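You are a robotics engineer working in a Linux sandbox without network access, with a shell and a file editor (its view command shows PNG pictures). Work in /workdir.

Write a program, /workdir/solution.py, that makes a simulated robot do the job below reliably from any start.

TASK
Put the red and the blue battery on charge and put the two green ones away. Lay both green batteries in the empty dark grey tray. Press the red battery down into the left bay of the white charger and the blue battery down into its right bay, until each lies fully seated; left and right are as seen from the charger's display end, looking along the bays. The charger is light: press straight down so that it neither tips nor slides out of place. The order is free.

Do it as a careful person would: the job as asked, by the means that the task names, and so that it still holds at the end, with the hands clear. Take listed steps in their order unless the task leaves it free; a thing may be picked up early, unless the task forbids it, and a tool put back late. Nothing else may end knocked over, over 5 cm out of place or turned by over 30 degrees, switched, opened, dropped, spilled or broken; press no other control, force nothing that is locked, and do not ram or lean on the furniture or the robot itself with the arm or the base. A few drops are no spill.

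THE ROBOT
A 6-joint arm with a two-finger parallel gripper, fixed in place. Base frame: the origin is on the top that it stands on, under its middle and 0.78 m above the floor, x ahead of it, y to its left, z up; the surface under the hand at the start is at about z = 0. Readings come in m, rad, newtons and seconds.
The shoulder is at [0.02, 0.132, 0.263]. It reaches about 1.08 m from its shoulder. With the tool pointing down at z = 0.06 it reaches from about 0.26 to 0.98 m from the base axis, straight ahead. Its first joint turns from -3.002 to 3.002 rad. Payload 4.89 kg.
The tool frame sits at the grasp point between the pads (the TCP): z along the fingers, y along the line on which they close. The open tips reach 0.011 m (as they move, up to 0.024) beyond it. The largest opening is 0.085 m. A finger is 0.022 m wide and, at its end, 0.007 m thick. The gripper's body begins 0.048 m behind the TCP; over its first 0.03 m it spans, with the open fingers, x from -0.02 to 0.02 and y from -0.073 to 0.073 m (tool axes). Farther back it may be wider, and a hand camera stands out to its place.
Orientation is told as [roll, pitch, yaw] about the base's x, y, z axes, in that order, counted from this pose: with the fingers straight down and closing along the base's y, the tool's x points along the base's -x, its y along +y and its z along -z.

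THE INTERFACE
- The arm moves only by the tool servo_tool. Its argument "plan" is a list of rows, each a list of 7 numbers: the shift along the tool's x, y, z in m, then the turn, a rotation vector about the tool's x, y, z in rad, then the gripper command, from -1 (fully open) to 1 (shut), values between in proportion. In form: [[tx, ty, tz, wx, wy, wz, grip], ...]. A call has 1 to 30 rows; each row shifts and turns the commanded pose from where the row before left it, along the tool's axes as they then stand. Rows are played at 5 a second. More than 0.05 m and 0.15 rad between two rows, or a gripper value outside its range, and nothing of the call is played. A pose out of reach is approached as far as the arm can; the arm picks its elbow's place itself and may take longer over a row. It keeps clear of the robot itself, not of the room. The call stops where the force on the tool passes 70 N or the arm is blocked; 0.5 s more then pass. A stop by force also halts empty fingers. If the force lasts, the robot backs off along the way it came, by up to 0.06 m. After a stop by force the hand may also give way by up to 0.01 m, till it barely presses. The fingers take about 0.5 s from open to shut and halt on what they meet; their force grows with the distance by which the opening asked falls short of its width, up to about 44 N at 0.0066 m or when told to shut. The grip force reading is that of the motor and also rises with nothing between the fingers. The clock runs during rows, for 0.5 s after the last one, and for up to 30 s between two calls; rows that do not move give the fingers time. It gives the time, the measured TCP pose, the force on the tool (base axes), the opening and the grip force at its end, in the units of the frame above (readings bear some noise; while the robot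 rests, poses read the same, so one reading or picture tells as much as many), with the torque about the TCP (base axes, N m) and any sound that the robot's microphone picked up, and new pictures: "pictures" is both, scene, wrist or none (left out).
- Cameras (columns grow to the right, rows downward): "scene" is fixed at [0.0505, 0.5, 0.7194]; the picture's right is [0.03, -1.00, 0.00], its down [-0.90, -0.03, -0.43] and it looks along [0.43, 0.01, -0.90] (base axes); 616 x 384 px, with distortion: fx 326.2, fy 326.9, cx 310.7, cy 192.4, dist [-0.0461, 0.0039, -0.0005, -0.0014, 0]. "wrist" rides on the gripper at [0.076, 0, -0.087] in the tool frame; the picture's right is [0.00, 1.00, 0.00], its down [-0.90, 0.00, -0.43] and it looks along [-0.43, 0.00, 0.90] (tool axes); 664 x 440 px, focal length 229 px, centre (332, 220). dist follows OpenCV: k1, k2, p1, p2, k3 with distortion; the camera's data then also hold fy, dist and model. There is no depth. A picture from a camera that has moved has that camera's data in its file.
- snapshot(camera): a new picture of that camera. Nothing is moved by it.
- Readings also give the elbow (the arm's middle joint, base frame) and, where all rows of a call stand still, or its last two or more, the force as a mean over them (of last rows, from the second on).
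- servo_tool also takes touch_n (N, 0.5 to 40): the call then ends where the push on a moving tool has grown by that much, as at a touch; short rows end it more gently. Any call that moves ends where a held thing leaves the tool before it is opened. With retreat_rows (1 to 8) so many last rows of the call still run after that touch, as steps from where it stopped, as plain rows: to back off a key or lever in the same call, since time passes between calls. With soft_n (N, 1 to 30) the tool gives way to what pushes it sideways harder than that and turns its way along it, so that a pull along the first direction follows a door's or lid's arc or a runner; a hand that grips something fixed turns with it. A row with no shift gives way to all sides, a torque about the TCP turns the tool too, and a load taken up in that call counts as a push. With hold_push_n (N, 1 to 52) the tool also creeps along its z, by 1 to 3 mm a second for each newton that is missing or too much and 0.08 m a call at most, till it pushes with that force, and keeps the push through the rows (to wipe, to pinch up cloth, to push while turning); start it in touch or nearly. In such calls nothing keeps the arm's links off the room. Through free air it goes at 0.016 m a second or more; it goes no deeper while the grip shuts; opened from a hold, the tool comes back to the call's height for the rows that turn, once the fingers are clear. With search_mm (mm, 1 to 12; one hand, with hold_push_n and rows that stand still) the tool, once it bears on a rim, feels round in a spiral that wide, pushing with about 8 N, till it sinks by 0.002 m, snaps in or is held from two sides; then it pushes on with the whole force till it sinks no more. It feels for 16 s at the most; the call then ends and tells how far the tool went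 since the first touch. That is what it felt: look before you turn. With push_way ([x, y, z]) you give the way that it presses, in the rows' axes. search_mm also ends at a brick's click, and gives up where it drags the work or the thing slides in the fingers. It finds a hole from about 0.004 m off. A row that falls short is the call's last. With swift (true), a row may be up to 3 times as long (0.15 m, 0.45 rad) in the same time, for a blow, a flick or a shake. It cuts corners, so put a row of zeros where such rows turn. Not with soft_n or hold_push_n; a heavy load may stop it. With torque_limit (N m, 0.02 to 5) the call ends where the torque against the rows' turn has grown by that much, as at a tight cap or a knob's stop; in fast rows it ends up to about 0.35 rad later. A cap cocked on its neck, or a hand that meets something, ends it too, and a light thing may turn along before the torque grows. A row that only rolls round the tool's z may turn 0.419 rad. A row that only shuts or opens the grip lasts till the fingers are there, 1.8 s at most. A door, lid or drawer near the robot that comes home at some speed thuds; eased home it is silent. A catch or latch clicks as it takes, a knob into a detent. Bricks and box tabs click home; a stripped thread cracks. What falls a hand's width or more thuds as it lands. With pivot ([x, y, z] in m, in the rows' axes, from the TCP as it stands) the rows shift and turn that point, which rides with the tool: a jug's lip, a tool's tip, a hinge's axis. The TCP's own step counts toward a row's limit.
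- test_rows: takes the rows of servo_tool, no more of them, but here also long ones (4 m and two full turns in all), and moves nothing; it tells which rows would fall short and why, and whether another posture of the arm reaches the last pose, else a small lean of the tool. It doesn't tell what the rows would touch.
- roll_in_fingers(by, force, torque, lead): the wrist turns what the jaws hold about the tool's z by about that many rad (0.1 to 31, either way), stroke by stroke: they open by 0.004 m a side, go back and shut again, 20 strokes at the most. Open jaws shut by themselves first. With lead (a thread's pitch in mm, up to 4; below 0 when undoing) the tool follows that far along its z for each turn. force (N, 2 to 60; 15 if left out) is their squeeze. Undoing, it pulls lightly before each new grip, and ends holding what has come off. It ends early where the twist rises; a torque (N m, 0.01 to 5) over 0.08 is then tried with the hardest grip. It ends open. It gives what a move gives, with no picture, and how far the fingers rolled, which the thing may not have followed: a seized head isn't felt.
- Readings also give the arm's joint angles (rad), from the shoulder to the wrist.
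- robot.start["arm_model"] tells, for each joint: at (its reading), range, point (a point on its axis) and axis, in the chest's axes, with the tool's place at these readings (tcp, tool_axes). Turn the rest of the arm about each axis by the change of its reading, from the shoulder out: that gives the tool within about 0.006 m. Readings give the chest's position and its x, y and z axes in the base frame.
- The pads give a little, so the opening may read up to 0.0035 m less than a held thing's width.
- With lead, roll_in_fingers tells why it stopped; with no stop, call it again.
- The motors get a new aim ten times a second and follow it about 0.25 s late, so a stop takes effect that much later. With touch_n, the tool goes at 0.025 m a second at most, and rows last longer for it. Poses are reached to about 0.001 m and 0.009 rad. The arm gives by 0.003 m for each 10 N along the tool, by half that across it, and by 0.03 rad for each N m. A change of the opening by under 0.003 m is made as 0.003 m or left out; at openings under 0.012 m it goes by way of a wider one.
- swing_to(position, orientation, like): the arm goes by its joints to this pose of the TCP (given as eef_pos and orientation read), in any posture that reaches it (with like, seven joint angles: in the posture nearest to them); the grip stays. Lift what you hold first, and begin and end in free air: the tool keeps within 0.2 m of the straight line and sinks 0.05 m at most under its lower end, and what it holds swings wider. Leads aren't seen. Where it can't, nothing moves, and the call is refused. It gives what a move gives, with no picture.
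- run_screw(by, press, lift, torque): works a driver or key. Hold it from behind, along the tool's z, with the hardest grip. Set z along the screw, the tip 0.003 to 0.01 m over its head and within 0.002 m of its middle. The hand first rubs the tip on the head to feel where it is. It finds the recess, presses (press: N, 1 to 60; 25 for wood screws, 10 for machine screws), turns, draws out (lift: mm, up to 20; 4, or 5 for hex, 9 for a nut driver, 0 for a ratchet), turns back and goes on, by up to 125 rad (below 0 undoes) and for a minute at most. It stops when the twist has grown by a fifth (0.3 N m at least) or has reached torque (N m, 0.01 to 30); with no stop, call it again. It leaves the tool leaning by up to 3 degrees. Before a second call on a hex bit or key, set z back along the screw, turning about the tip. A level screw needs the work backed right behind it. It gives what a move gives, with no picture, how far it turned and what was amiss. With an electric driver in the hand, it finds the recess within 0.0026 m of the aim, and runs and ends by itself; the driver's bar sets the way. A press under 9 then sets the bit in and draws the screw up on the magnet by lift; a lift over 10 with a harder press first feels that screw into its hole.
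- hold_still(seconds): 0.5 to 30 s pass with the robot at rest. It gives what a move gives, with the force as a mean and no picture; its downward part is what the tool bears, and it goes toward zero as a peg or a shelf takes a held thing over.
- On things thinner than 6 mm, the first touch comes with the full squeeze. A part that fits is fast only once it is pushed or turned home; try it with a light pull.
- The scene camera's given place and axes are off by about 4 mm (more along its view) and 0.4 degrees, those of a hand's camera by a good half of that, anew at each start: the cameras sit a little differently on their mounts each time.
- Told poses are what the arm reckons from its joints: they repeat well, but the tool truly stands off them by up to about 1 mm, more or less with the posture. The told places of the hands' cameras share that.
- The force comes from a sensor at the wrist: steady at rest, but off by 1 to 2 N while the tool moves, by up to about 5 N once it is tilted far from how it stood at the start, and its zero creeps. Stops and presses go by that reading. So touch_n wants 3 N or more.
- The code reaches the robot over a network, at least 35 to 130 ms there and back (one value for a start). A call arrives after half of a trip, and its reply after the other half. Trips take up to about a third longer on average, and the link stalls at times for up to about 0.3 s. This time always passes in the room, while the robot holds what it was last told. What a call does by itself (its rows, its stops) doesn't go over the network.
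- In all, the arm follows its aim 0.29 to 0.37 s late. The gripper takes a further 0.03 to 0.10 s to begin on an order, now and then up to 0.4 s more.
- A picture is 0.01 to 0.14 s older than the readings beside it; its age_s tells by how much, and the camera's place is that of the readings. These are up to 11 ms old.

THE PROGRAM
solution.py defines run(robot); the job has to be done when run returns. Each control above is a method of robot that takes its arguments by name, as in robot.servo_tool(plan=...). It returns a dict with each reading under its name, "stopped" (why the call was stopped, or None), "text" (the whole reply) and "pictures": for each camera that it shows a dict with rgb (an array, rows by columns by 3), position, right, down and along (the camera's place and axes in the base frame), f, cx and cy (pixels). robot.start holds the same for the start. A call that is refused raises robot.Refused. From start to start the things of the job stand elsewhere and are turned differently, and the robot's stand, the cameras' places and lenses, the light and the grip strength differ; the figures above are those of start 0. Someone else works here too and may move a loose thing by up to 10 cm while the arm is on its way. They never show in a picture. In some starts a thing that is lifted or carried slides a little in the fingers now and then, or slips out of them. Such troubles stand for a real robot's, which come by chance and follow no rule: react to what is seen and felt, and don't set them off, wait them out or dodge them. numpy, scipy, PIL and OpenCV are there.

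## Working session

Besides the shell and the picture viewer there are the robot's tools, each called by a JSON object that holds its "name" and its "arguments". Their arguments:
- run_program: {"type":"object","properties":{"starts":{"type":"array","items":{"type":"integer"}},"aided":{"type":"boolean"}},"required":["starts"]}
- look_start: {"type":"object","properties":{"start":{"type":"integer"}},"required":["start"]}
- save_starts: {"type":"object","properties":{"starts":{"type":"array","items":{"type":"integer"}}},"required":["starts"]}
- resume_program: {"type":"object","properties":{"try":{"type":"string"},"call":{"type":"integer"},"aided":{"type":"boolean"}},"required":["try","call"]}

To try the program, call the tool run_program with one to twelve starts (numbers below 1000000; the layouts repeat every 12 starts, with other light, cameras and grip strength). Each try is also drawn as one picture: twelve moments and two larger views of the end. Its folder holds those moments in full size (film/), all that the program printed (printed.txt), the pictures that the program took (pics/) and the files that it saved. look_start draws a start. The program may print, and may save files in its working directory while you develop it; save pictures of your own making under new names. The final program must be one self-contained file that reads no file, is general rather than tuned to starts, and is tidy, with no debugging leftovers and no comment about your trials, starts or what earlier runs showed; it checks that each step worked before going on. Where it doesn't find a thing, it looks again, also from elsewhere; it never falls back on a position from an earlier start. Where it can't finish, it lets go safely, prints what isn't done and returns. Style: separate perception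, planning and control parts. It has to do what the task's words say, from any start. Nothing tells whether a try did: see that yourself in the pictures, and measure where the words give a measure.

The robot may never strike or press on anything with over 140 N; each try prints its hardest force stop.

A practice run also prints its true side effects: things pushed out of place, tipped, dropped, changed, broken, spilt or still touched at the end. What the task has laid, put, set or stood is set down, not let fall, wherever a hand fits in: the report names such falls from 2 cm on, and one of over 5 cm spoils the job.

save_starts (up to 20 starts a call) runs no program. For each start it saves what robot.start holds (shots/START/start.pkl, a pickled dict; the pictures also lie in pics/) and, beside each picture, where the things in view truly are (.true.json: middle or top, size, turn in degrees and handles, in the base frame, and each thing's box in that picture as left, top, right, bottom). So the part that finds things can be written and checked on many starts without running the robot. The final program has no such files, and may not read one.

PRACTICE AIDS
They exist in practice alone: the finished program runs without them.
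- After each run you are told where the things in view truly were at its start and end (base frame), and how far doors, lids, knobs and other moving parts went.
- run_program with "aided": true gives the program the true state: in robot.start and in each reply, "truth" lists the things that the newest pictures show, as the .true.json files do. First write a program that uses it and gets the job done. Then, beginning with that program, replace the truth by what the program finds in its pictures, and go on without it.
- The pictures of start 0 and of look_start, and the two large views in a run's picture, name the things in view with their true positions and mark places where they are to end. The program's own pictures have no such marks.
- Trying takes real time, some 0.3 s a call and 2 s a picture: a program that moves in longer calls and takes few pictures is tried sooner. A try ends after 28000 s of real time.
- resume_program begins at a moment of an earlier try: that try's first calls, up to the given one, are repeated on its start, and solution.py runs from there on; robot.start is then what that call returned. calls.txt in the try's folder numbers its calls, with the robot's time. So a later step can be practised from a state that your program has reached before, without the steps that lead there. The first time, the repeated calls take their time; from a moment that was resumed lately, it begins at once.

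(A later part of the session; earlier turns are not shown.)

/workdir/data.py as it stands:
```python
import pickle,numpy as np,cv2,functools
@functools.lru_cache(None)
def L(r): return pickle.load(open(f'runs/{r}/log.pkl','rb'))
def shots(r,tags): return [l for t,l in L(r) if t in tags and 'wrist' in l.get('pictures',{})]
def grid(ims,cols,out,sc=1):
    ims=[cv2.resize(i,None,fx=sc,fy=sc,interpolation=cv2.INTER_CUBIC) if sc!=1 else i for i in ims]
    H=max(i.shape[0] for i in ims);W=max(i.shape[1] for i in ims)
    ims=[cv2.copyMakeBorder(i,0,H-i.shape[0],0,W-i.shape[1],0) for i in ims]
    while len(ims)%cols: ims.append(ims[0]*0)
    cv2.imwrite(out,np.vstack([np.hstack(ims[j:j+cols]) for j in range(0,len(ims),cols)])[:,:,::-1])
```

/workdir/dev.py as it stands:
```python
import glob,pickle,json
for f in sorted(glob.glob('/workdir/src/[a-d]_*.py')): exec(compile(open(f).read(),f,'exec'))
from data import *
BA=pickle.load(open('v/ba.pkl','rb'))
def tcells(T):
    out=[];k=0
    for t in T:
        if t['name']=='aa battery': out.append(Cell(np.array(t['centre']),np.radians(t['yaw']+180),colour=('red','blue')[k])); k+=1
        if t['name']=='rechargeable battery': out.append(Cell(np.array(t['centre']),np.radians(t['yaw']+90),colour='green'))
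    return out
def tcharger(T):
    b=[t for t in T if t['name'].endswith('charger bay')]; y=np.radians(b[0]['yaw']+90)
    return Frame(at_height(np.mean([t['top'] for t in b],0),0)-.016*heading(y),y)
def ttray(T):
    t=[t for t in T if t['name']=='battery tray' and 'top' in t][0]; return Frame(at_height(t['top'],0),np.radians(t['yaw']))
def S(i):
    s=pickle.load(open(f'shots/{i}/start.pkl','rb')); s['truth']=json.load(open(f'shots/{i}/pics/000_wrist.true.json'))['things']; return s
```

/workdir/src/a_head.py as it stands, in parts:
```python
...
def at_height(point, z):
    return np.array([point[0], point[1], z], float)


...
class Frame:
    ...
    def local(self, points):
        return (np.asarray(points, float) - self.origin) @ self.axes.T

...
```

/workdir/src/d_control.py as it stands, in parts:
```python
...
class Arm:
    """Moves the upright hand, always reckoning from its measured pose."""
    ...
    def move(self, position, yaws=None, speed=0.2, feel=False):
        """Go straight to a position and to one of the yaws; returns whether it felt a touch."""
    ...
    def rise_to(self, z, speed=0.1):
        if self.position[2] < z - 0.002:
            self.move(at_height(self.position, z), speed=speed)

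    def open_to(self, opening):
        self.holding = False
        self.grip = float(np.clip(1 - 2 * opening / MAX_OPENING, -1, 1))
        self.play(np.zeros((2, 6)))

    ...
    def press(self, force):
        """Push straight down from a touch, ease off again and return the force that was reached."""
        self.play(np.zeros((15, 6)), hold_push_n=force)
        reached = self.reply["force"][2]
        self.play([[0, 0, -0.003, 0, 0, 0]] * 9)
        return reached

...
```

{"name": "run_program", "arguments": {"starts": [6], "aided": true}}

```text
start 6: the program ran to its end; ended at 300 s after 191 calls; force stops 0; side effects: cell was not pressed home; picture: runs/007_start6/film.png
truly, at the start (base frame, m): rechargeable battery middle [0.505, 0.582, 0.007], turned -122.0 degrees; battery tray top [0.696, 0.435, 0.003], turned -135.0 degrees; rechargeable battery middle [0.472, 0.467, 0.007], turned 17.0 degrees; aa battery middle [0.573, 0.403, 0.007], turned -135.0 degrees; left charger bay top [0.696, 0.291, 0.02], turned -135.0 degrees; aa battery middle [0.491, 0.32, 0.007], turned -42.0 degrees; right charger bay top [0.67, 0.266, 0.02], turned -135.0 degrees; copy key middle [0.349, -0.146, 0.036], slid to -0.0 (shut 0.0, open 0.002); back-up dock middle [0.382, -0.148, 0.017], turned -146.0 degrees; cassette lid middle [0.414, 0.053, 0.052], turned to 0.0 degrees (shut 0.0, open 95.0); test key middle [0.241, -0.043, 0.043], slid to -0.0 (shut 0.0, open 0.002); cassette recorder middle [0.424, 0.043, 0.025], turned -135.0 degrees; cable tester middle [0.26, -0.054, 0.02], turned -122.0 degrees; tape forward key middle [0.321, 0.082, 0.053], slid to -0.0 (shut 0.0, open 0.003); tape stop key middle [0.342, 0.103, 0.053],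 slid to -0.0 (shut 0.0, open 0.003); recorder lead middle [0.526, -0.116, 0.008]
truly, at the end (base frame, m): rechargeable battery middle [0.712, 0.45, 0.01], turned -135.0 degrees; battery tray top [0.696, 0.435, 0.003], turned -135.0 degrees; rechargeable battery middle [0.681, 0.416, 0.01], turned 43.0 degrees; aa battery middle [0.696, 0.293, 0.027], turned 135.0 degrees; left charger bay top [0.697, 0.292, 0.02], turned -135.0 degrees; aa battery middle [0.67, 0.265, 0.027], turned 135.0 degrees; right charger bay top [0.671, 0.266, 0.02], turned -135.0 degrees; battery tray middle [0.696, 0.435, 0.007], turned -135.0 degrees; studio mains switch middle [0.874, 0.343, 0.03], turned to 14.0 degrees (shut -14.0, open 14.0); battery charger middle [0.673, 0.29, 0.014], turned -135.0 degrees; charger lead middle [0.882, 0.352, 0.003]; drums cassette middle [0.549, 0.207, 0.005], turned -144.0 degrees; demo cassette middle [0.456, 0.237, 0.005], turned -122.0 degrees; choir cassette middle [0.561, 0.101, 0.005], turned -114.0 degrees; red memory stick middle [0.625, 0.013, 0.004], turned -127.0 degrees; tape rewind key middle [0.385, 0.146, 0.053], slid to -0.0 (shut 0.0, open 0.003)
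truly, parts that move: copy key slides from 0 (shut) to 2 (open) mm: -0 at the start, -0 to -0 on the way, -0 at the end; cassette lid turns from 0 (shut) to 95 (open) degrees: 0 at the start, 0 to 0 on the way, 0 at the end; test key slides from 0 (shut) to 2 (open) mm: -0 at the start, -0 to -0 on the way, -0 at the end; tape forward key slides from 0 (shut) to 3 (open) mm: -0 at the start, -0 to -0 on the way, -0 at the end; tape stop key slides from 0 (shut) to 3 (open) mm: -0 at the start, -0 to -0 on the way, -0 at the end; tape rewind key slides from 0 (shut) to 3 (open) mm: -0 at the start, -0 to -0 on the way, -0 at the end; tape play key slides from 0 (shut) to 3 (open) mm: -0 at the start, -0 to -0 on the way, -0 at the end; studio mains switch turns from -14 (shut) to 14 (open) degrees: 14 at the start, 14 to 14 on the way, 14 at the end
Looking again: the battery slipped out of the fingers.
Looking again: something is in the way in the tray.
Done.
```

```bash
cd /workdir && awk '/> lay_in_bay/{p=1} /< charge/{p=0} p' runs/007_start6/trace.txt | cut -c1-150; grep -n -B6 -A6 "in the way" runs/007_start6/trace.txt | cut -c1-150 | head -30
```

```text
 > lay_in_bay (red)
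  > carry ([ 0.6166  0.3701 -0.    ], (-0.7854))
   #33 t53 [0.5723, 0.4027, 0.0518] [0.002, 0.003, 0.745] F [0.2, 0.2, -0.2] op 0.0139  
   #34 t56 [0.6163, 0.3697, 0.0514] [0.005, -0.002, -0.784] F [0.7, -0.2, 0.3] op 0.0139  
  > carry ([ 0.695   0.2916 -0.    ])
   #35 t57 [0.6165, 0.37, 0.0683] [-0.002, 0.0, -0.782] F [0.1, -0.8, -0.7] op 0.0139  
   #36 t59 [0.6954, 0.2909, 0.0674] [0.005, 0.0, -0.782] F [-0.5, 0.0, 0.2] op 0.0139  
  > offset_to_bay (red)
   #37 t60 [0.6951, 0.2911, 0.0674] [0.005, 0.0, -0.782] F [-0.2, 0.1, 0.2] op 0.0139 PIC 
  < offset_to_bay [-0.0003  0.0007  0.    ]
  #38 t61 [0.6947, 0.2922, 0.0632] [-0.003, 0.003, -0.782] F [0.6, -0.3, 0.3] op 0.0139  
  > offset_to_bay (red)
   #39 t62 [0.6947, 0.2922, 0.0632] [-0.003, 0.003, -0.782] F [0.4, -0.1, 0.2] op 0.0139 PIC 
  < offset_to_bay [ 0.0001 -0.0003  0.    ]
  #40 t64 [0.6952, 0.2912, 0.059] [0.005, 0.0, -0.791] F [0.3, -0.1, 0.9] op 0.0139  
  > offset_to_bay (red)
   #41 t64 [0.6952, 0.2911, 0.0588] [0.001, 0.002, -0.789] F [0.3, -0.3, 0.8] op 0.0139 PIC 
  < offset_to_bay [-0.0001  0.0009  0.    ]
  #42 t66 [0.6949, 0.2917, 0.0568] [0.001, 0.002, -0.789] F [0.3, -0.1, 0.6] op 0.0139  
  #43 t68 [0.6944, 0.2927, 0.0524] [-0.002, -0.007, -0.789] F [0.3, 0.1, 1.1] op 0.0139  stopped in row 8: the force on the tool changed by
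  > let_go ()
   #44 t70 [0.6944, 0.2927, 0.0523] [-0.002, -0.007, -0.789] F [0.3, -0.2, 0.5] op 0.0201  
   #45 t71 [0.6944, 0.2925, 0.0676] [0.002, 0.001, -0.789] F [0.1, -0.2, 0.0] op 0.0201  
 > press_home (red)
  #46 t72 [0.6944, 0.2925, 0.0902] [0.002, 0.001, -0.789] F [0.3, 0.5, 0.1] op 0.0201  
  #47 t73 [0.6945, 0.2925, 0.0902] [0.002, 0.001, -0.789] F [0.5, 0.0, -0.1] op 0.0851  
  #48 t74 [0.6963, 0.292, 0.0799] [-0.007, 0.005, -0.78] F [0.1, 0.4, 0.6] op 0.0851  
  #49 t75 [0.6963, 0.292, 0.08] [-0.005, 0.005, -0.78] F [0.3, 0.8, 0.7] op 0.0851 PIC 
  #50 t77 [0.6963, 0.292, 0.0799] [-0.005, 0.005, -0.78] F [0.0, 0.5, 0.8] op 0.0  
  #51 t78 [0.6944, 0.2911, 0.0711] [0.002, 0.002, -0.78] F [0.2, -0.4, 0.9] op 0.0  
  #52 t81 [0.6958, 0.2916, 0.058] [-0.002, -0.005, -0.78] F [0.1, 0.2, 1.8] op 0.0  stopped in row 12: the force on the tool changed b
  #53 t85 [0.6964, 0.292, 0.0579] [0.004, -0.004, -0.778] F [-6.1, -2.2, 27.0] op 0.0  
  #54 t88 [0.6954, 0.2917, 0.072] [0.0, -0.007, -0.778] F [-0.4, -0.1, 0.1] op 0.0  
 > lay_in_bay (blue)
  > carry ([ 0.5918  0.3448 -0.    ], (-0.7836))
   #72 t118 [0.4904, 0.3194, 0.0515] [-0.003, 0.0, 2.412] F [0.2, -0.3, 0.1] op 0.0139  
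   #73 t123 [0.5923, 0.3448, 0.0517] [0.0, -0.002, -0.784] F [-0.3, -0.6, 0.1] op 0.0139  
  > carry ([ 0.6702  0.2666 -0.    ])
   #74 t124 [0.5922, 0.3447, 0.0685] [0.0, -0.002, -0.782] F [0.4, 0.0, -0.5] op 0.0139  
   #75 t126 [0.67, 0.2663, 0.0672] [-0.002, 0.002, -0.782] F [-0.3, -0.3, 0.7] op 0.0139  
  > offset_to_bay (blue)
   #76 t127 [0.6699, 0.2664, 0.0672] [0.0, 0.0, -0.782] F [-0.4, 0.0, 0.7] op 0.0139 PIC 
  < offset_to_bay [ 0.0011 -0.0005  0.    ]
  #77 t128 [0.6712, 0.2658, 0.0628] [0.0, 0.0, -0.782] F [-0.1, -0.2, 0.4] op 0.0139  
  > offset_to_bay (blue)
   #78 t129 [0.6712, 0.2658, 0.063] [0.0, 0.0, -0.782] F [-0.2, 0.0, 0.5] op 0.0139 PIC 
  < offset_to_bay [-0.0003  0.0002  0.    ]
  #79 t130 [0.6706, 0.2669, 0.0588] [0.0, 0.0, -0.782] F [-0.2, -0.6, 0.4] op 0.0139  
  > offset_to_bay (blue)
   #80 t131 [0.6706, 0.2669, 0.0589] [0.0, 0.0, -0.782] F [0.0, -0.5, 0.7] op 0.0139 PIC 
  < offset_to_bay [-0.0001 -0.0007  0.    ]
  #81 t133 [0.6703, 0.2656, 0.0567] [0.0, 0.0, -0.782] F [0.1, -0.2, 0.8] op 0.0139  
  #82 t135 [0.6712, 0.2659, 0.0522] [0.0, 0.0, -0.782] F [0.0, 0.0, 1.5] op 0.0139  stopped in row 8: the force on the tool changed by
  > let_go ()
   #83 t136 [0.6712, 0.2659, 0.0522] [0.0, 0.0, -0.782] F [0.0, 0.0, 1.2] op 0.0201  
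   #84 t138 [0.6711, 0.2656, 0.0683] [0.0, 0.0, -0.782] F [-0.1, -0.2, -0.1] op 0.0201  
 > press_home (blue)
  #85 t139 [0.6713, 0.2656, 0.09] [0.0, 0.0, -0.782] F [-0.1, -0.3, -0.5] op 0.0201  
  #86 t140 [0.6707, 0.2654, 0.0897] [0.0, 0.0, -0.782] F [0.2, -0.3, 0.0] op 0.0851  
  #87 t141 [0.6703, 0.2667, 0.0801] [0.0, 0.0, -0.782] F [0.0, 0.0, 0.9] op 0.0851  
  #88 t142 [0.6704, 0.2667, 0.0803] [0.0, 0.0, -0.782] F [0.2, 0.0, 0.9] op 0.0851 PIC 
  #89 t144 [0.6704, 0.2667, 0.0802] [0.0, 0.0, -0.782] F [0.2, -0.1, 1.0] op 0.0  
  #90 t145 [0.6704, 0.2668, 0.0699] [0.0, 0.0, -0.782] F [0.1, -0.3, 0.7] op 0.0  
  #91 t148 [0.6706, 0.2665, 0.0582] [0.0, 0.0, -0.782] F [0.2, -0.4, 1.5] op 0.0  stopped in row 11: the force on the tool changed b
  #92 t152 [0.6725, 0.2684, 0.0578] [0.007, -0.002, -0.782] F [-2.8, 1.3, 28.5] op 0.0  
  #93 t155 [0.6704, 0.2667, 0.0724] [-0.004, 0.002, -0.782] F [-0.3, 0.1, 0.2] op 0.0  
204-  #136 t220 [0.5046, 0.5825, 0.0519] [-0.002, 0.0, -0.552] F [0.4, -0.6, -0.1] op 0.0139  
205-  #137 t223 [0.7114, 0.4495, 0.0512] [0.0, 0.004, -0.789] F [-0.6, 0.0, 0.3] op 0.0135  
206- #138 t224 [0.7112, 0.4498, 0.0513] [0.002, 0.004, -0.789] F [-1.1, -0.1, 0.3] op 0.0135 PIC 
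207- > set_down (0.0030)
208-  #139 t226 [0.7112, 0.4497, 0.0342] [0.002, 0.004, -0.789] F [0.4, -0.4, 1.4] op 0.0135  stopped in row 10: the force on the tool changed b
209- < set_down 0.0061
210: ! put_away Mishap('something is in the way in the tray')
211:> recover (something is in the way in the tray)
212- > set_aside ()
213-  > carry ([0.5667 0.4222 0.    ])
214-   #140 t228 [0.7108, 0.4498, 0.0523] [-0.002, -0.005, -0.789] F [0.3, 0.2, -0.4] op 0.0135  
215-   #141 t230 [0.5672, 0.4216, 0.0515] [-0.002, -0.005, -0.789] F [0.6, -0.2, 0.0] op 0.0135  
216-  > set_down (0.0000)
217-   #142 t233 [0.5676, 0.4218, 0.0314] [0.002, 0.005, -0.789] F [0.4, -0.5, 1.5] op 0.0135  stopped in row 11: the force on the tool changed b
```

```bash
cd /workdir && python3 -c "
from dev import *
import collections
known=('time_s','eef_pos','orientation','force','torque','opening','gripper_force','joint','elbow','chest','mean force')
for r in ['007_start6']+[f'005_start{i}' for i in range(12)]:
  for k,(t,l) in enumerate(L(r)):
    x=[s for s in l['text'].split('\n') if not s.startswith(known) and 'as much as was asked' not in s]
    if x and k: print(r,k,t,x)
print(L('007_start6')[53][1]['text'])
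for k in(43,44,45,49,52,53,54,82,83,84,91,92,93,-1):
    l=L('007_start6')[k][1]; c=tcharger(l['truth']); print(k,c.origin,[ (np.round(c.local(t.origin)*1e3,1)) for t in tcells(l['truth']) if t.colour!='green'])
"; ls runs/007_start6/film; cat runs/005_start6/printed.txt | tail -3
```

```text
007_start6 114 put_away/carry ['stopped in row 11: the held thing left the tool; the commanded pose is now the measured one']
005_start4 26 lift ['stopped in row 3: the held thing left the tool; the commanded pose is now the measured one']
005_start6 43 trayhover ['stopped in row 6: the held thing left the tool; the commanded pose is now the measured one']
005_start8 57 trayhover ['stopped in row 7: the held thing left the tool; the commanded pose is now the measured one']
005_start10 57 trayhover ['stopped in row 8: the held thing left the tool; the commanded pose is now the measured one']
time_s: 85.0
eef_pos: [0.6964, 0.292, 0.0579]
orientation: [0.004, -0.004, -0.778]
force: [-6.1, -2.2, 27.0]
mean force: [-5.98, -2.02, 25.47]
torque: [0.09, 0.22, 0.06]
opening: 0.0
gripper_force: 20.6
joint angles: [0.237, 0.78, 0.0, 1.539, 2.323, 1.571, 1.016]
elbow: [0.3491, 0.0769, 0.5649]
joints allow a turn about the tool's z of: [1.92, -4.014]
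chest position: [0.0, -0.0001, 0.2629]
chest axes: [[1.0, 0.0, 0.0006], [0.0, 1.0, 0.0003], [-0.0006, -0.0003, 1.0]]
43 [0.67168629 0.28981371 0.        ] [array([14.9, 18. , 33. ]), array([-149.1, -106.4,    7. ])]
44 [0.67168629 0.29031371 0.        ] [array([15.3, 19.1, 27. ]), array([-148.8, -106.8,    7. ])]
45 [0.67168629 0.29031371 0.        ] [array([15.3, 19.1, 27. ]), array([-148.8, -106.8,    7. ])]
49 [0.67168629 0.29031371 0.        ] [array([15.3, 19.1, 27. ]), array([-148.8, -106.8,    7. ])]
52 [0.67218629 0.29031371 0.        ] [array([14.9, 18.7, 27. ]), array([-149.1, -107.1,    7. ])]
53 [0.67218629 0.29031371 0.        ] [array([14.9, 20.2, 27. ]), array([-149.1, -107.1,    7. ])]
54 [0.67268629 0.29031371 0.        ] [array([14.6, 18.4, 27. ]), array([-149.5, -107.5,    7. ])]
82 [0.67268629 0.29031371 0.        ] [array([14.6, 18.4, 27. ]), array([ 16. , -18.4,  32. ])]
83 [0.67268629 0.29031371 0.        ] [array([14.6, 18.4, 27. ]), array([ 16. , -18.4,  27. ])]
84 [0.67268629 0.29031371 0.        ] [array([14.6, 18.4, 27. ]), array([ 16. , -18.4,  27. ])]
91 [0.67268629 0.29031371 0.        ] [array([14.6, 18.4, 27. ]), array([ 16. , -19.8,  27. ])]
92 [0.67268629 0.29031371 0.        ] [array([14.6, 18.4, 27. ]), array([ 16. , -18.4,  27. ])]
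93 [0.67268629 0.29031371 0.        ] [array([14.6, 18.4, 27. ]), array([ 16. , -19.8,  27. ])]
-1 [0.67268629 0.29031371 0.        ] [array([14.6, 18.4, 27. ]), array([ 16. , -19.8,  27. ])]
00_0s.png
01_20s.png
02_42s.png
03_61s.png
04_81s.png
05_99s.png
06_130s.png
07_155s.png
08_182s.png
09_214s.png
10_265s.png
11_300s.png
tray t 110.6 cmd [0.696, 0.435, 0.09] [0.6972, 0.4352, 0.0895] [-0.002, 0.003, -0.786] F [-0.3, 0.2, 0.2] op 0.0851 0.1 []
end t 112.4 cmd [0.5722, 0.4163, 0.2] [0.5731, 0.417, 0.1999] [0.002, 0.003, -0.785] F [0.0, 0.0, 0.5] op 0.0851 0.1 []
      re [0.581, 0.55, 0.007] 54.0 110 | re [0.673, 0.412, 0.01] -135.0 131 | aa [0.697, 0.291, 0.027] 135.0 12 | aa [0.672, 0.267, 0.027] 135.0 13
```

View /workdir/runs/007_start6/film.png

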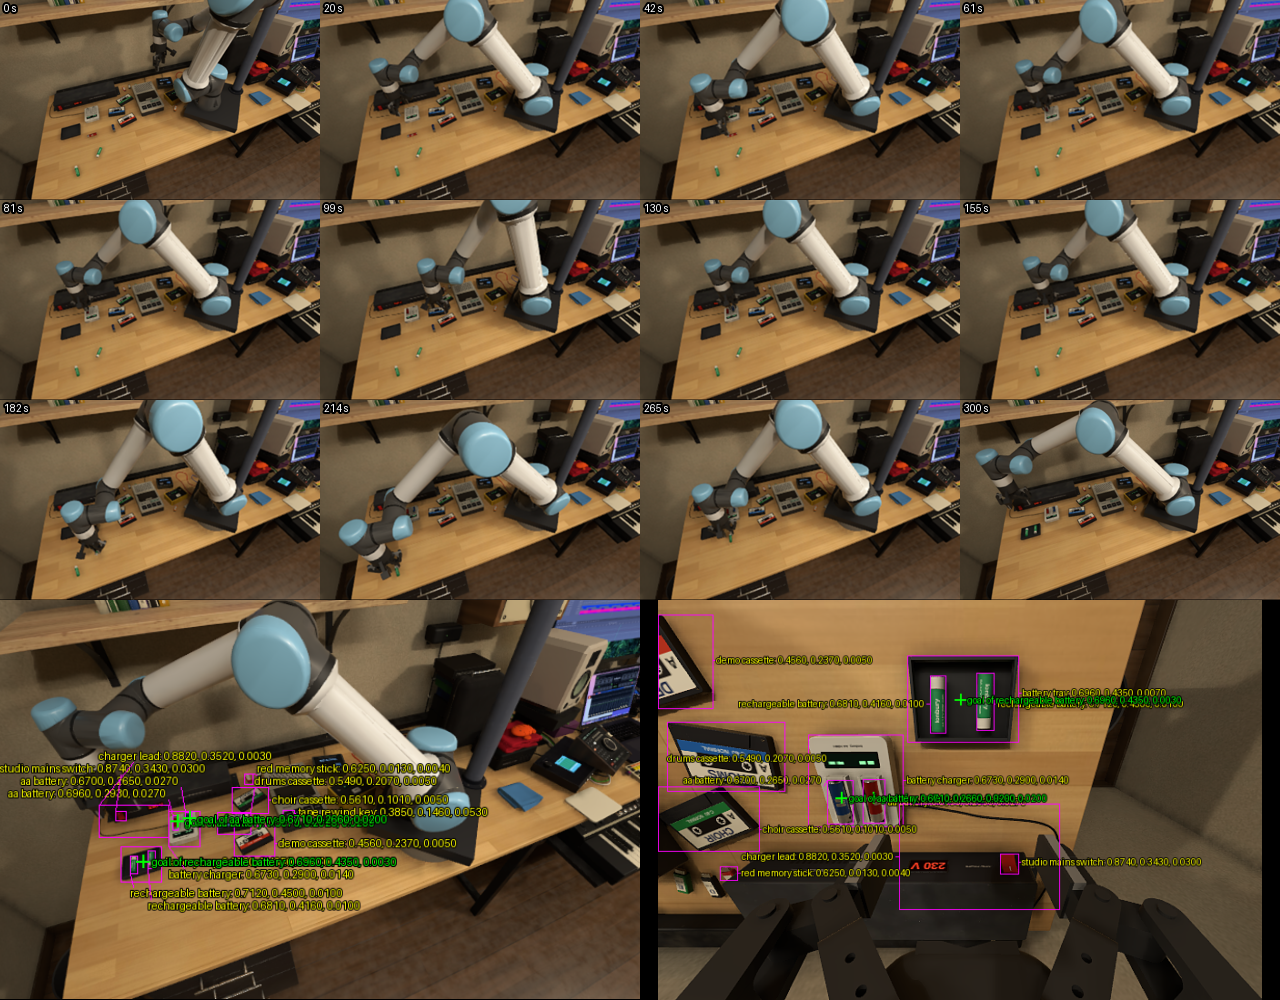

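```bash
cd /workdir && cat > solution.py <<'EOF'
def run(robot):
    pass
EOF
```

```text
(no output)
```

{"name": "resume_program", "arguments": {"try": "007_start6", "call": 2, "aided": true}}

```text
start 6: the program ran to its end; ended at 5 s after 0 calls; force stops 0; side effects: none; picture: runs/008_start6/film.png
truly, at the start (base frame, m): rechargeable battery middle [0.505, 0.582, 0.007], turned -122.0 degrees; battery tray top [0.696, 0.435, 0.003], turned -135.0 degrees; rechargeable battery middle [0.472, 0.467, 0.007], turned 17.0 degrees; aa battery middle [0.573, 0.403, 0.007], turned -135.0 degrees; left charger bay top [0.696, 0.291, 0.02], turned -135.0 degrees; aa battery middle [0.491, 0.32, 0.007], turned -42.0 degrees; right charger bay top [0.67, 0.266, 0.02], turned -135.0 degrees; copy key middle [0.349, -0.146, 0.036], slid to -0.0 (shut 0.0, open 0.002); back-up dock middle [0.382, -0.148, 0.017], turned -146.0 degrees; cassette lid middle [0.414, 0.053, 0.052], turned to 0.0 degrees (shut 0.0, open 95.0); test key middle [0.241, -0.043, 0.043], slid to -0.0 (shut 0.0, open 0.002); cassette recorder middle [0.424, 0.043, 0.025], turned -135.0 degrees; cable tester middle [0.26, -0.054, 0.02], turned -122.0 degrees; tape forward key middle [0.321, 0.082, 0.053], slid to -0.0 (shut 0.0, open 0.003); tape stop key middle [0.342, 0.103, 0.053], slid to -0.0 (shut 0.0, open 0.003); recorder lead middle [0.526, -0.116, 0.008]
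truly, at the end (base frame, m): rechargeable battery middle [0.505, 0.582, 0.007], turned -122.0 degrees; battery tray top [0.696, 0.435, 0.003], turned -135.0 degrees; rechargeable battery middle [0.472, 0.467, 0.007], turned 17.0 degrees; aa battery middle [0.573, 0.403, 0.007], turned -135.0 degrees; left charger bay top [0.696, 0.291, 0.02], turned -135.0 degrees; aa battery middle [0.491, 0.32, 0.007], turned -42.0 degrees; right charger bay top [0.67, 0.266, 0.02], turned -135.0 degrees; battery tray middle [0.696, 0.435, 0.007], turned -135.0 degrees; demo cassette middle [0.456, 0.237, 0.005], turned -122.0 degrees; battery charger middle [0.672, 0.29, 0.014], turned -135.0 degrees; drums cassette middle [0.549, 0.207, 0.005], turned -144.0 degrees; tape rewind key middle [0.385, 0.146, 0.053], slid to -0.0 (shut 0.0, open 0.003); tape play key middle [0.363, 0.125, 0.053], slid to -0.0 (shut 0.0, open 0.003)
truly, parts that move: copy key slides from 0 (shut) to 2 (open) mm: -0 at the start, -0 to -0 on the way, -0 at the end; cassette lid turns from 0 (shut) to 95 (open) degrees: 0 at the start, 0 to 0 on the way, 0 at the end; test key slides from 0 (shut) to 2 (open) mm: -0 at the start, -0 to -0 on the way, -0 at the end; tape forward key slides from 0 (shut) to 3 (open) mm: -0 at the start, -0 to -0 on the way, -0 at the end; tape stop key slides from 0 (shut) to 3 (open) mm: -0 at the start, -0 to -0 on the way, -0 at the end; tape rewind key slides from 0 (shut) to 3 (open) mm: -0 at the start, -0 to -0 on the way, -0 at the end; tape play key slides from 0 (shut) to 3 (open) mm: -0 at the start, -0 to -0 on the way, -0 at the end
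```

{"name": "resume_program", "arguments": {"try": "007_start6", "call": 47, "aided": true}}

```text
start 6: the program ran to its end; ended at 73 s after 0 calls; force stops 0; side effects: none; picture: runs/009_start6/film.png
truly, at the start (base frame, m): rechargeable battery middle [0.505, 0.582, 0.007], turned -122.0 degrees; battery tray top [0.696, 0.435, 0.003], turned -135.0 degrees; rechargeable battery middle [0.472, 0.467, 0.007], turned 17.0 degrees; aa battery middle [0.573, 0.403, 0.007], turned -135.0 degrees; left charger bay top [0.696, 0.291, 0.02], turned -135.0 degrees; aa battery middle [0.491, 0.32, 0.007], turned -42.0 degrees; right charger bay top [0.67, 0.266, 0.02], turned -135.0 degrees; copy key middle [0.349, -0.146, 0.036], slid to -0.0 (shut 0.0, open 0.002); back-up dock middle [0.382, -0.148, 0.017], turned -146.0 degrees; cassette lid middle [0.414, 0.053, 0.052], turned to 0.0 degrees (shut 0.0, open 95.0); test key middle [0.241, -0.043, 0.043], slid to -0.0 (shut 0.0, open 0.002); cassette recorder middle [0.424, 0.043, 0.025], turned -135.0 degrees; cable tester middle [0.26, -0.054, 0.02], turned -122.0 degrees; tape forward key middle [0.321, 0.082, 0.053], slid to -0.0 (shut 0.0, open 0.003); tape stop key middle [0.342, 0.103, 0.053], slid to -0.0 (shut 0.0, open 0.003); recorder lead middle [0.526, -0.116, 0.008]
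truly, at the end (base frame, m): rechargeable battery middle [0.505, 0.582, 0.007], turned -122.0 degrees; battery tray top [0.696, 0.435, 0.003], turned -135.0 degrees; rechargeable battery middle [0.472, 0.467, 0.007], turned 17.0 degrees; aa battery middle [0.696, 0.293, 0.027], turned 135.0 degrees; left charger bay top [0.696, 0.292, 0.02], turned -135.0 degrees; aa battery middle [0.491, 0.32, 0.007], turned -42.0 degrees; right charger bay top [0.67, 0.266, 0.02], turned -135.0 degrees; battery charger middle [0.672, 0.29, 0.014], turned -135.0 degrees; battery tray middle [0.696, 0.435, 0.007], turned -135.0 degrees; drums cassette middle [0.549, 0.207, 0.005], turned -144.0 degrees; studio mains switch middle [0.874, 0.343, 0.03], turned to 14.0 degrees (shut -14.0, open 14.0); charger lead middle [0.881, 0.352, 0.003]; choir cassette middle [0.561, 0.101, 0.005], turned -114.0 degrees; demo cassette middle [0.456, 0.237, 0.005], turned -122.0 degrees; red memory stick middle [0.625, 0.013, 0.004], turned -127.0 degrees; black memory stick middle [0.605, -0.025, 0.004], turned -140.0 degrees
truly, parts that move: copy key slides from 0 (shut) to 2 (open) mm: -0 at the start, -0 to -0 on the way, -0 at the end; cassette lid turns from 0 (shut) to 95 (open) degrees: 0 at the start, 0 to 0 on the way, 0 at the end; test key slides from 0 (shut) to 2 (open) mm: -0 at the start, -0 to -0 on the way, -0 at the end; tape forward key slides from 0 (shut) to 3 (open) mm: -0 at the start, -0 to -0 on the way, -0 at the end; tape stop key slides from 0 (shut) to 3 (open) mm: -0 at the start, -0 to -0 on the way, -0 at the end; tape rewind key slides from 0 (shut) to 3 (open) mm: -0 at the start, -0 to -0 on the way, -0 at the end; tape play key slides from 0 (shut) to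 3 (open) mm: -0 at the start, -0 to -0 on the way, -0 at the end; studio mains switch turns from -14 (shut) to 14 (open) degrees: 14 at the start, 14 to 14 on the way, 14 at the end
```

{"name": "resume_program", "arguments": {"try": "007_start6", "call": 55, "aided": true}}

```text
start 6: the program ran to its end; ended at 89 s after 0 calls; force stops 0; side effects: none; picture: runs/010_start6/film.png
truly, at the start (base frame, m): rechargeable battery middle [0.505, 0.582, 0.007], turned -122.0 degrees; battery tray top [0.696, 0.435, 0.003], turned -135.0 degrees; rechargeable battery middle [0.472, 0.467, 0.007], turned 17.0 degrees; aa battery middle [0.573, 0.403, 0.007], turned -135.0 degrees; left charger bay top [0.696, 0.291, 0.02], turned -135.0 degrees; aa battery middle [0.491, 0.32, 0.007], turned -42.0 degrees; right charger bay top [0.67, 0.266, 0.02], turned -135.0 degrees; copy key middle [0.349, -0.146, 0.036], slid to -0.0 (shut 0.0, open 0.002); back-up dock middle [0.382, -0.148, 0.017], turned -146.0 degrees; cassette lid middle [0.414, 0.053, 0.052], turned to 0.0 degrees (shut 0.0, open 95.0); test key middle [0.241, -0.043, 0.043], slid to -0.0 (shut 0.0, open 0.002); cassette recorder middle [0.424, 0.043, 0.025], turned -135.0 degrees; cable tester middle [0.26, -0.054, 0.02], turned -122.0 degrees; tape forward key middle [0.321, 0.082, 0.053], slid to -0.0 (shut 0.0, open 0.003); tape stop key middle [0.342, 0.103, 0.053], slid to -0.0 (shut 0.0, open 0.003); recorder lead middle [0.526, -0.116, 0.008]
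truly, at the end (base frame, m): rechargeable battery middle [0.505, 0.582, 0.007], turned -122.0 degrees; battery tray top [0.696, 0.435, 0.003], turned -135.0 degrees; rechargeable battery middle [0.472, 0.467, 0.007], turned 17.0 degrees; aa battery middle [0.696, 0.293, 0.027], turned 135.0 degrees; left charger bay top [0.697, 0.292, 0.02], turned -135.0 degrees; aa battery middle [0.491, 0.32, 0.007], turned -42.0 degrees; right charger bay top [0.671, 0.266, 0.02], turned -135.0 degrees; battery charger middle [0.672, 0.29, 0.014], turned -135.0 degrees; battery tray middle [0.696, 0.435, 0.007], turned -135.0 degrees; drums cassette middle [0.549, 0.207, 0.005], turned -144.0 degrees; studio mains switch middle [0.874, 0.343, 0.03], turned to 14.0 degrees (shut -14.0, open 14.0); charger lead middle [0.882, 0.352, 0.003]; choir cassette middle [0.561, 0.101, 0.005], turned -114.0 degrees; demo cassette middle [0.456, 0.237, 0.005], turned -122.0 degrees; red memory stick middle [0.625, 0.013, 0.004], turned -127.0 degrees; black memory stick middle [0.605, -0.025, 0.004], turned -140.0 degrees
truly, parts that move: copy key slides from 0 (shut) to 2 (open) mm: -0 at the start, -0 to -0 on the way, -0 at the end; cassette lid turns from 0 (shut) to 95 (open) degrees: 0 at the start, 0 to 0 on the way, 0 at the end; test key slides from 0 (shut) to 2 (open) mm: -0 at the start, -0 to -0 on the way, -0 at the end; tape forward key slides from 0 (shut) to 3 (open) mm: -0 at the start, -0 to -0 on the way, -0 at the end; tape stop key slides from 0 (shut) to 3 (open) mm: -0 at the start, -0 to -0 on the way, -0 at the end; studio mains switch turns from -14 (shut) to 14 (open) degrees: 14 at the start, 14 to 14 on the way, 14 at the end
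```

{"name": "resume_program", "arguments": {"try": "007_start6", "call": 94, "aided": true}}

```text
start 6: the program ran to its end; ended at 156 s after 0 calls; force stops 0; side effects: none; picture: runs/011_start6/film.png
truly, at the start (base frame, m): rechargeable battery middle [0.505, 0.582, 0.007], turned -122.0 degrees; battery tray top [0.696, 0.435, 0.003], turned -135.0 degrees; rechargeable battery middle [0.472, 0.467, 0.007], turned 17.0 degrees; aa battery middle [0.573, 0.403, 0.007], turned -135.0 degrees; left charger bay top [0.696, 0.291, 0.02], turned -135.0 degrees; aa battery middle [0.491, 0.32, 0.007], turned -42.0 degrees; right charger bay top [0.67, 0.266, 0.02], turned -135.0 degrees; copy key middle [0.349, -0.146, 0.036], slid to -0.0 (shut 0.0, open 0.002); back-up dock middle [0.382, -0.148, 0.017], turned -146.0 degrees; cassette lid middle [0.414, 0.053, 0.052], turned to 0.0 degrees (shut 0.0, open 95.0); test key middle [0.241, -0.043, 0.043], slid to -0.0 (shut 0.0, open 0.002); cassette recorder middle [0.424, 0.043, 0.025], turned -135.0 degrees; cable tester middle [0.26, -0.054, 0.02], turned -122.0 degrees; tape forward key middle [0.321, 0.082, 0.053], slid to -0.0 (shut 0.0, open 0.003); tape stop key middle [0.342, 0.103, 0.053], slid to -0.0 (shut 0.0, open 0.003); recorder lead middle [0.526, -0.116, 0.008]
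truly, at the end (base frame, m): rechargeable battery middle [0.505, 0.582, 0.007], turned -122.0 degrees; battery tray top [0.696, 0.435, 0.003], turned -135.0 degrees; rechargeable battery middle [0.472, 0.467, 0.007], turned 17.0 degrees; aa battery middle [0.696, 0.293, 0.027], turned 135.0 degrees; left charger bay top [0.697, 0.292, 0.02], turned -135.0 degrees; aa battery middle [0.67, 0.265, 0.027], turned 135.0 degrees; right charger bay top [0.671, 0.266, 0.02], turned -135.0 degrees; battery charger middle [0.673, 0.29, 0.014], turned -135.0 degrees; drums cassette middle [0.549, 0.207, 0.005], turned -144.0 degrees; battery tray middle [0.696, 0.435, 0.007], turned -135.0 degrees; choir cassette middle [0.561, 0.101, 0.005], turned -114.0 degrees; studio mains switch middle [0.874, 0.343, 0.03], turned to 14.0 degrees (shut -14.0, open 14.0); demo cassette middle [0.456, 0.237, 0.005], turned -122.0 degrees; charger lead middle [0.882, 0.352, 0.003]; red memory stick middle [0.625, 0.013, 0.004], turned -127.0 degrees; black memory stick middle [0.605, -0.025, 0.004], turned -140.0 degrees
truly, parts that move: copy key slides from 0 (shut) to 2 (open) mm: -0 at the start, -0 to -0 on the way, -0 at the end; cassette lid turns from 0 (shut) to 95 (open) degrees: 0 at the start, 0 to 0 on the way, 0 at the end; test key slides from 0 (shut) to 2 (open) mm: -0 at the start, -0 to -0 on the way, -0 at the end; tape forward key slides from 0 (shut) to 3 (open) mm: -0 at the start, -0 to -0 on the way, -0 at the end; tape stop key slides from 0 (shut) to 3 (open) mm: -0 at the start, -0 to -0 on the way, -0 at the end; studio mains switch turns from -14 (shut) to 14 (open) degrees: 14 at the start, 14 to 14 on the way, 14 at the end; tape rewind key slides from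 0 (shut) to 3 (open) mm: -0 at the start, -0 to -0 on the way, -0 at the end; tape play key slides from 0 (shut) to 3 (open) mm: -0 at the start, -0 to -0 on the way, -0 at the end
```

```bash
cd /workdir && python3 -c "
from dev import *
prev=None
for r,k0 in(('007_start6',94),('005_start6',33)):
 for k,(t,l) in enumerate(L(r)):
    g=[(x['centre'],x['tilt']) for x in l['truth'] if x['name'].startswith('rech')]
    if k>=k0 and g!=prev and len(g)==2: print(k,t[-22:],l['time_s'],l['eef_pos'][2],l['opening'],g); prev=g
"
```

```text
94 put_away/locate_tray 155.6 0.0896 0.0 [([0.505, 0.582, 0.007], 0), ([0.472, 0.467, 0.007], 0)]
111 put_away/pick/take 180.7 0.0258 0.0139 [([0.505, 0.582, 0.007], 0), ([0.471, 0.466, 0.007], 3)]
112 put_away/pick/take 181.9 0.0455 0.0139 [([0.505, 0.582, 0.007], 0), ([0.471, 0.466, 0.027], 2)]
113 put_away/carry 182.8 0.0524 0.0139 [([0.505, 0.582, 0.007], 0), ([0.471, 0.466, 0.034], 2)]
114 put_away/carry 186.0 0.0523 0.0 [([0.505, 0.582, 0.007], 0), ([0.681, 0.416, 0.01], 20)]
134 put_away/pick/take 217.5 0.0251 0.0139 [([0.505, 0.582, 0.007], 1), ([0.681, 0.416, 0.01], 20)]
135 put_away/pick/take 218.6 0.045 0.0139 [([0.505, 0.582, 0.027], 1), ([0.681, 0.416, 0.01], 20)]
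136 put_away/carry 219.6 0.0519 0.0139 [([0.505, 0.582, 0.034], 1), ([0.681, 0.416, 0.01], 20)]
137 put_away/carry 222.9 0.0512 0.0135 [([0.712, 0.449, 0.028], 12), ([0.681, 0.416, 0.01], 20)]
138 put_away 223.9 0.0513 0.0135 [([0.711, 0.449, 0.028], 12), ([0.681, 0.416, 0.01], 20)]
139 put_away/set_down 226.5 0.0342 0.0135 [([0.712, 0.449, 0.012], 12), ([0.681, 0.416, 0.01], 20)]
140 ecover/set_aside/carry 227.7 0.0523 0.0135 [([0.711, 0.449, 0.029], 12), ([0.681, 0.416, 0.01], 20)]
141 ecover/set_aside/carry 230.0 0.0515 0.0135 [([0.568, 0.421, 0.029], 12), ([0.681, 0.416, 0.01], 20)]
142 ver/set_aside/set_down 232.9 0.0314 0.0135 [([0.568, 0.421, 0.009], 12), ([0.681, 0.416, 0.01], 20)]
143 cover/set_aside/let_go 234.2 0.0313 0.0195 [([0.568, 0.421, 0.007], 15), ([0.681, 0.416, 0.01], 20)]
169 put_away/pick/take 269.6 0.0256 0.0135 [([0.568, 0.421, 0.007], 14), ([0.681, 0.416, 0.01], 20)]
170 put_away/pick/take 270.8 0.046 0.0135 [([0.567, 0.421, 0.027], 14), ([0.681, 0.416, 0.01], 20)]
171 put_away/carry 271.7 0.0522 0.0135 [([0.567, 0.421, 0.033], 15), ([0.681, 0.416, 0.01], 20)]
172 put_away/carry 274.1 0.0512 0.0135 [([0.712, 0.45, 0.033], 15), ([0.681, 0.416, 0.01], 20)]
174 put_away/set_down 278.1 0.0285 0.0135 [([0.712, 0.45, 0.01], 14), ([0.681, 0.416, 0.01], 20)]
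175 put_away/let_go 279.5 0.0284 0.0195 [([0.712, 0.45, 0.01], 15), ([0.681, 0.416, 0.01], 20)]
33 laid 70.7 0.0679 0.0848 [([0.505, 0.582, 0.007], 0), ([0.472, 0.467, 0.007], 0)]
42 lift 84.2 0.0675 0.0139 [([0.506, 0.582, 0.048], 0), ([0.472, 0.467, 0.007], 0)]
43 trayhover 86.0 0.0636 0.0 [([0.581, 0.55, 0.007], 109), ([0.472, 0.467, 0.007], 0)]
44  87.0 0.0797 0.0 [([0.581, 0.55, 0.007], 110), ([0.472, 0.467, 0.007], 0)]
51 grasp 98.8 0.0277 0.0139 [([0.581, 0.55, 0.007], 110), ([0.473, 0.467, 0.007], 2)]
52 lift 100.2 0.0687 0.0139 [([0.581, 0.55, 0.007], 110), ([0.473, 0.467, 0.048], 2)]
53 trayhover 103.0 0.0599 0.0139 [([0.581, 0.55, 0.007], 110), ([0.684, 0.423, 0.039], 2)]
54  104.0 0.0502 0.0139 [([0.581, 0.55, 0.007], 110), ([0.684, 0.423, 0.03], 3)]
55 set 107.1 0.0307 0.0139 [([0.581, 0.55, 0.007], 110), ([0.684, 0.423, 0.01], 3)]
56 grip 108.3 0.0306 0.0221 [([0.581, 0.55, 0.007], 110), ([0.682, 0.42, 0.01], 35)]
57  109.4 0.0699 0.0221 [([0.581, 0.55, 0.007], 110), ([0.673, 0.412, 0.01], 131)]
```

{"name": "resume_program", "arguments": {"try": "007_start6", "call": 119, "aided": true}}

```text
start 6: the program ran to its end; ended at 192 s after 0 calls; force stops 0; side effects: cell was not pressed home; picture: runs/012_start6/film.png
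truly, at the start (base frame, m): rechargeable battery middle [0.505, 0.582, 0.007], turned -122.0 degrees; battery tray top [0.696, 0.435, 0.003], turned -135.0 degrees; rechargeable battery middle [0.472, 0.467, 0.007], turned 17.0 degrees; aa battery middle [0.573, 0.403, 0.007], turned -135.0 degrees; left charger bay top [0.696, 0.291, 0.02], turned -135.0 degrees; aa battery middle [0.491, 0.32, 0.007], turned -42.0 degrees; right charger bay top [0.67, 0.266, 0.02], turned -135.0 degrees; copy key middle [0.349, -0.146, 0.036], slid to -0.0 (shut 0.0, open 0.002); back-up dock middle [0.382, -0.148, 0.017], turned -146.0 degrees; cassette lid middle [0.414, 0.053, 0.052], turned to 0.0 degrees (shut 0.0, open 95.0); test key middle [0.241, -0.043, 0.043], slid to -0.0 (shut 0.0, open 0.002); cassette recorder middle [0.424, 0.043, 0.025], turned -135.0 degrees; cable tester middle [0.26, -0.054, 0.02], turned -122.0 degrees; tape forward key middle [0.321, 0.082, 0.053], slid to -0.0 (shut 0.0, open 0.003); tape stop key middle [0.342, 0.103, 0.053], slid to -0.0 (shut 0.0, open 0.003); recorder lead middle [0.526, -0.116, 0.008]
truly, at the end (base frame, m): rechargeable battery middle [0.505, 0.582, 0.007], turned -122.0 degrees; battery tray top [0.696, 0.435, 0.003], turned -135.0 degrees; rechargeable battery middle [0.682, 0.418, 0.01], turned 44.0 degrees; aa battery middle [0.696, 0.293, 0.027], turned 135.0 degrees; left charger bay top [0.697, 0.292, 0.02], turned -135.0 degrees; aa battery middle [0.67, 0.265, 0.027], turned 135.0 degrees; right charger bay top [0.671, 0.266, 0.02], turned -135.0 degrees; battery tray middle [0.696, 0.435, 0.007], turned -135.0 degrees; studio mains switch middle [0.874, 0.343, 0.03], turned to 14.0 degrees (shut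 -14.0, open 14.0); battery charger middle [0.673, 0.29, 0.014], turned -135.0 degrees; charger lead middle [0.882, 0.352, 0.003]; drums cassette middle [0.549, 0.207, 0.005], turned -144.0 degrees; demo cassette middle [0.456, 0.237, 0.005], turned -122.0 degrees; choir cassette middle [0.561, 0.101, 0.005], turned -114.0 degrees; red memory stick middle [0.625, 0.013, 0.004], turned -127.0 degrees; top pedestal drawer middle [0.575, 0.387, -0.277], slid to 0.0 (shut 0.0, open 0.455)
truly, parts that move: copy key slides from 0 (shut) to 2 (open) mm: -0 at the start, -0 to -0 on the way, -0 at the end; cassette lid turns from 0 (shut) to 95 (open) degrees: 0 at the start, 0 to 0 on the way, 0 at the end; test key slides from 0 (shut) to 2 (open) mm: -0 at the start, -0 to -0 on the way, -0 at the end; tape forward key slides from 0 (shut) to 3 (open) mm: -0 at the start, -0 to -0 on the way, -0 at the end; tape stop key slides from 0 (shut) to 3 (open) mm: -0 at the start, -0 to -0 on the way, -0 at the end; studio mains switch turns from -14 (shut) to 14 (open) degrees: 14 at the start, 14 to 14 on the way, 14 at the end; tape rewind key slides from 0 (shut) to 3 (open) mm: -0 at the start, -0 to -0 on the way, -0 at the end; tape play key slides from 0 (shut) to 3 (open) mm: -0 at the start, -0 to -0 on the way, -0 at the end
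```

```bash
cd /workdir && cat > exp.py <<'EOF'

def run(robot):
    class R:
        start=dict(robot.start); Refused=robot.Refused; servo_tool=staticmethod(robot.servo_tool)
    R.start.setdefault('arm_model',{'point':[[.06,0,0]],'tcp':[0.3201, 0.2193, -0.0528],'axis':[0,[-0.291, 0.9567, 0.0]],'range':[[0,3.054]]})
    a=Arm(R); p=np.array([0.6815,0.417,0])
    a.move(at_height(p,.08)); a.open_to(0); a.move(at_height(p,.05),speed=.05)
    a.move(at_height(p,.035),speed=.008,feel=True); print(a.position,a.reply['force'])
    if FORCE: print(a.press(FORCE))
    a.rise_to(.1)
EOF
cat src/[a-e]_*.py exp.py > solution.py; echo "FORCE=8" >> solution.py
```

```text
(no output)
```

{"name": "resume_program", "arguments": {"try": "007_start6", "call": 119, "aided": true}}

```text
start 6: the program ran to its end; ended at 207 s after 7 calls; force stops 0; side effects: none; picture: runs/013_start6/film.png
truly, at the start (base frame, m): rechargeable battery middle [0.505, 0.582, 0.007], turned -122.0 degrees; battery tray top [0.696, 0.435, 0.003], turned -135.0 degrees; rechargeable battery middle [0.472, 0.467, 0.007], turned 17.0 degrees; aa battery middle [0.573, 0.403, 0.007], turned -135.0 degrees; left charger bay top [0.696, 0.291, 0.02], turned -135.0 degrees; aa battery middle [0.491, 0.32, 0.007], turned -42.0 degrees; right charger bay top [0.67, 0.266, 0.02], turned -135.0 degrees; copy key middle [0.349, -0.146, 0.036], slid to -0.0 (shut 0.0, open 0.002); back-up dock middle [0.382, -0.148, 0.017], turned -146.0 degrees; cassette lid middle [0.414, 0.053, 0.052], turned to 0.0 degrees (shut 0.0, open 95.0); test key middle [0.241, -0.043, 0.043], slid to -0.0 (shut 0.0, open 0.002); cassette recorder middle [0.424, 0.043, 0.025], turned -135.0 degrees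; cable tester middle [0.26, -0.054, 0.02], turned -122.0 degrees; tape forward key middle [0.321, 0.082, 0.053], slid to -0.0 (shut 0.0, open 0.003); tape stop key middle [0.342, 0.103, 0.053], slid to -0.0 (shut 0.0, open 0.003); recorder lead middle [0.526, -0.116, 0.008]
truly, at the end (base frame, m): rechargeable battery middle [0.505, 0.582, 0.007], turned -122.0 degrees; battery tray top [0.696, 0.435, 0.003], turned -135.0 degrees; rechargeable battery middle [0.682, 0.417, 0.01], turned 44.0 degrees; aa battery middle [0.696, 0.293, 0.027], turned 135.0 degrees; left charger bay top [0.697, 0.292, 0.02], turned -135.0 degrees; aa battery middle [0.67, 0.265, 0.027], turned 135.0 degrees; right charger bay top [0.671, 0.266, 0.02], turned -135.0 degrees; battery tray middle [0.696, 0.435, 0.007], turned -135.0 degrees; battery charger middle [0.673, 0.29, 0.014], turned -135.0 degrees; charger lead middle [0.882, 0.352, 0.003]; drums cassette middle [0.549, 0.207, 0.005], turned -144.0 degrees; demo cassette middle [0.456, 0.237, 0.005], turned -122.0 degrees; choir cassette middle [0.561, 0.101, 0.005], turned -114.0 degrees; top pedestal drawer middle [0.575, 0.387, -0.277], slid to 0.0 (shut 0.0, open 0.455); tape rewind key middle [0.385, 0.146, 0.053], slid to -0.0 (shut 0.0, open 0.003); red memory stick middle [0.625, 0.013, 0.004], turned -127.0 degrees
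truly, parts that move: copy key slides from 0 (shut) to 2 (open) mm: -0 at the start, -0 to -0 on the way, -0 at the end; cassette lid turns from 0 (shut) to 95 (open) degrees: 0 at the start, 0 to 0 on the way, 0 at the end; test key slides from 0 (shut) to 2 (open) mm: -0 at the start, -0 to -0 on the way, -0 at the end; tape forward key slides from 0 (shut) to 3 (open) mm: -0 at the start, -0 to -0 on the way, -0 at the end; tape stop key slides from 0 (shut) to 3 (open) mm: -0 at the start, -0 to -0 on the way, -0 at the end; studio mains switch turns from -14 (shut) to 14 (open) degrees: 14 at the start, 14 to 14 on the way, 14 at the end; top pedestal drawer slides from 0 (shut) to 455 (open) mm: 0 at the start, 0 to 0 on the way, 0 at the end; tape rewind key slides from 0 (shut) to 3 (open) mm: -0 at the start, -0 to -0 on the way, -0 at the end
[0.6821 0.4165 0.0406] [0.0, -0.1, 1.6]
6.7
```

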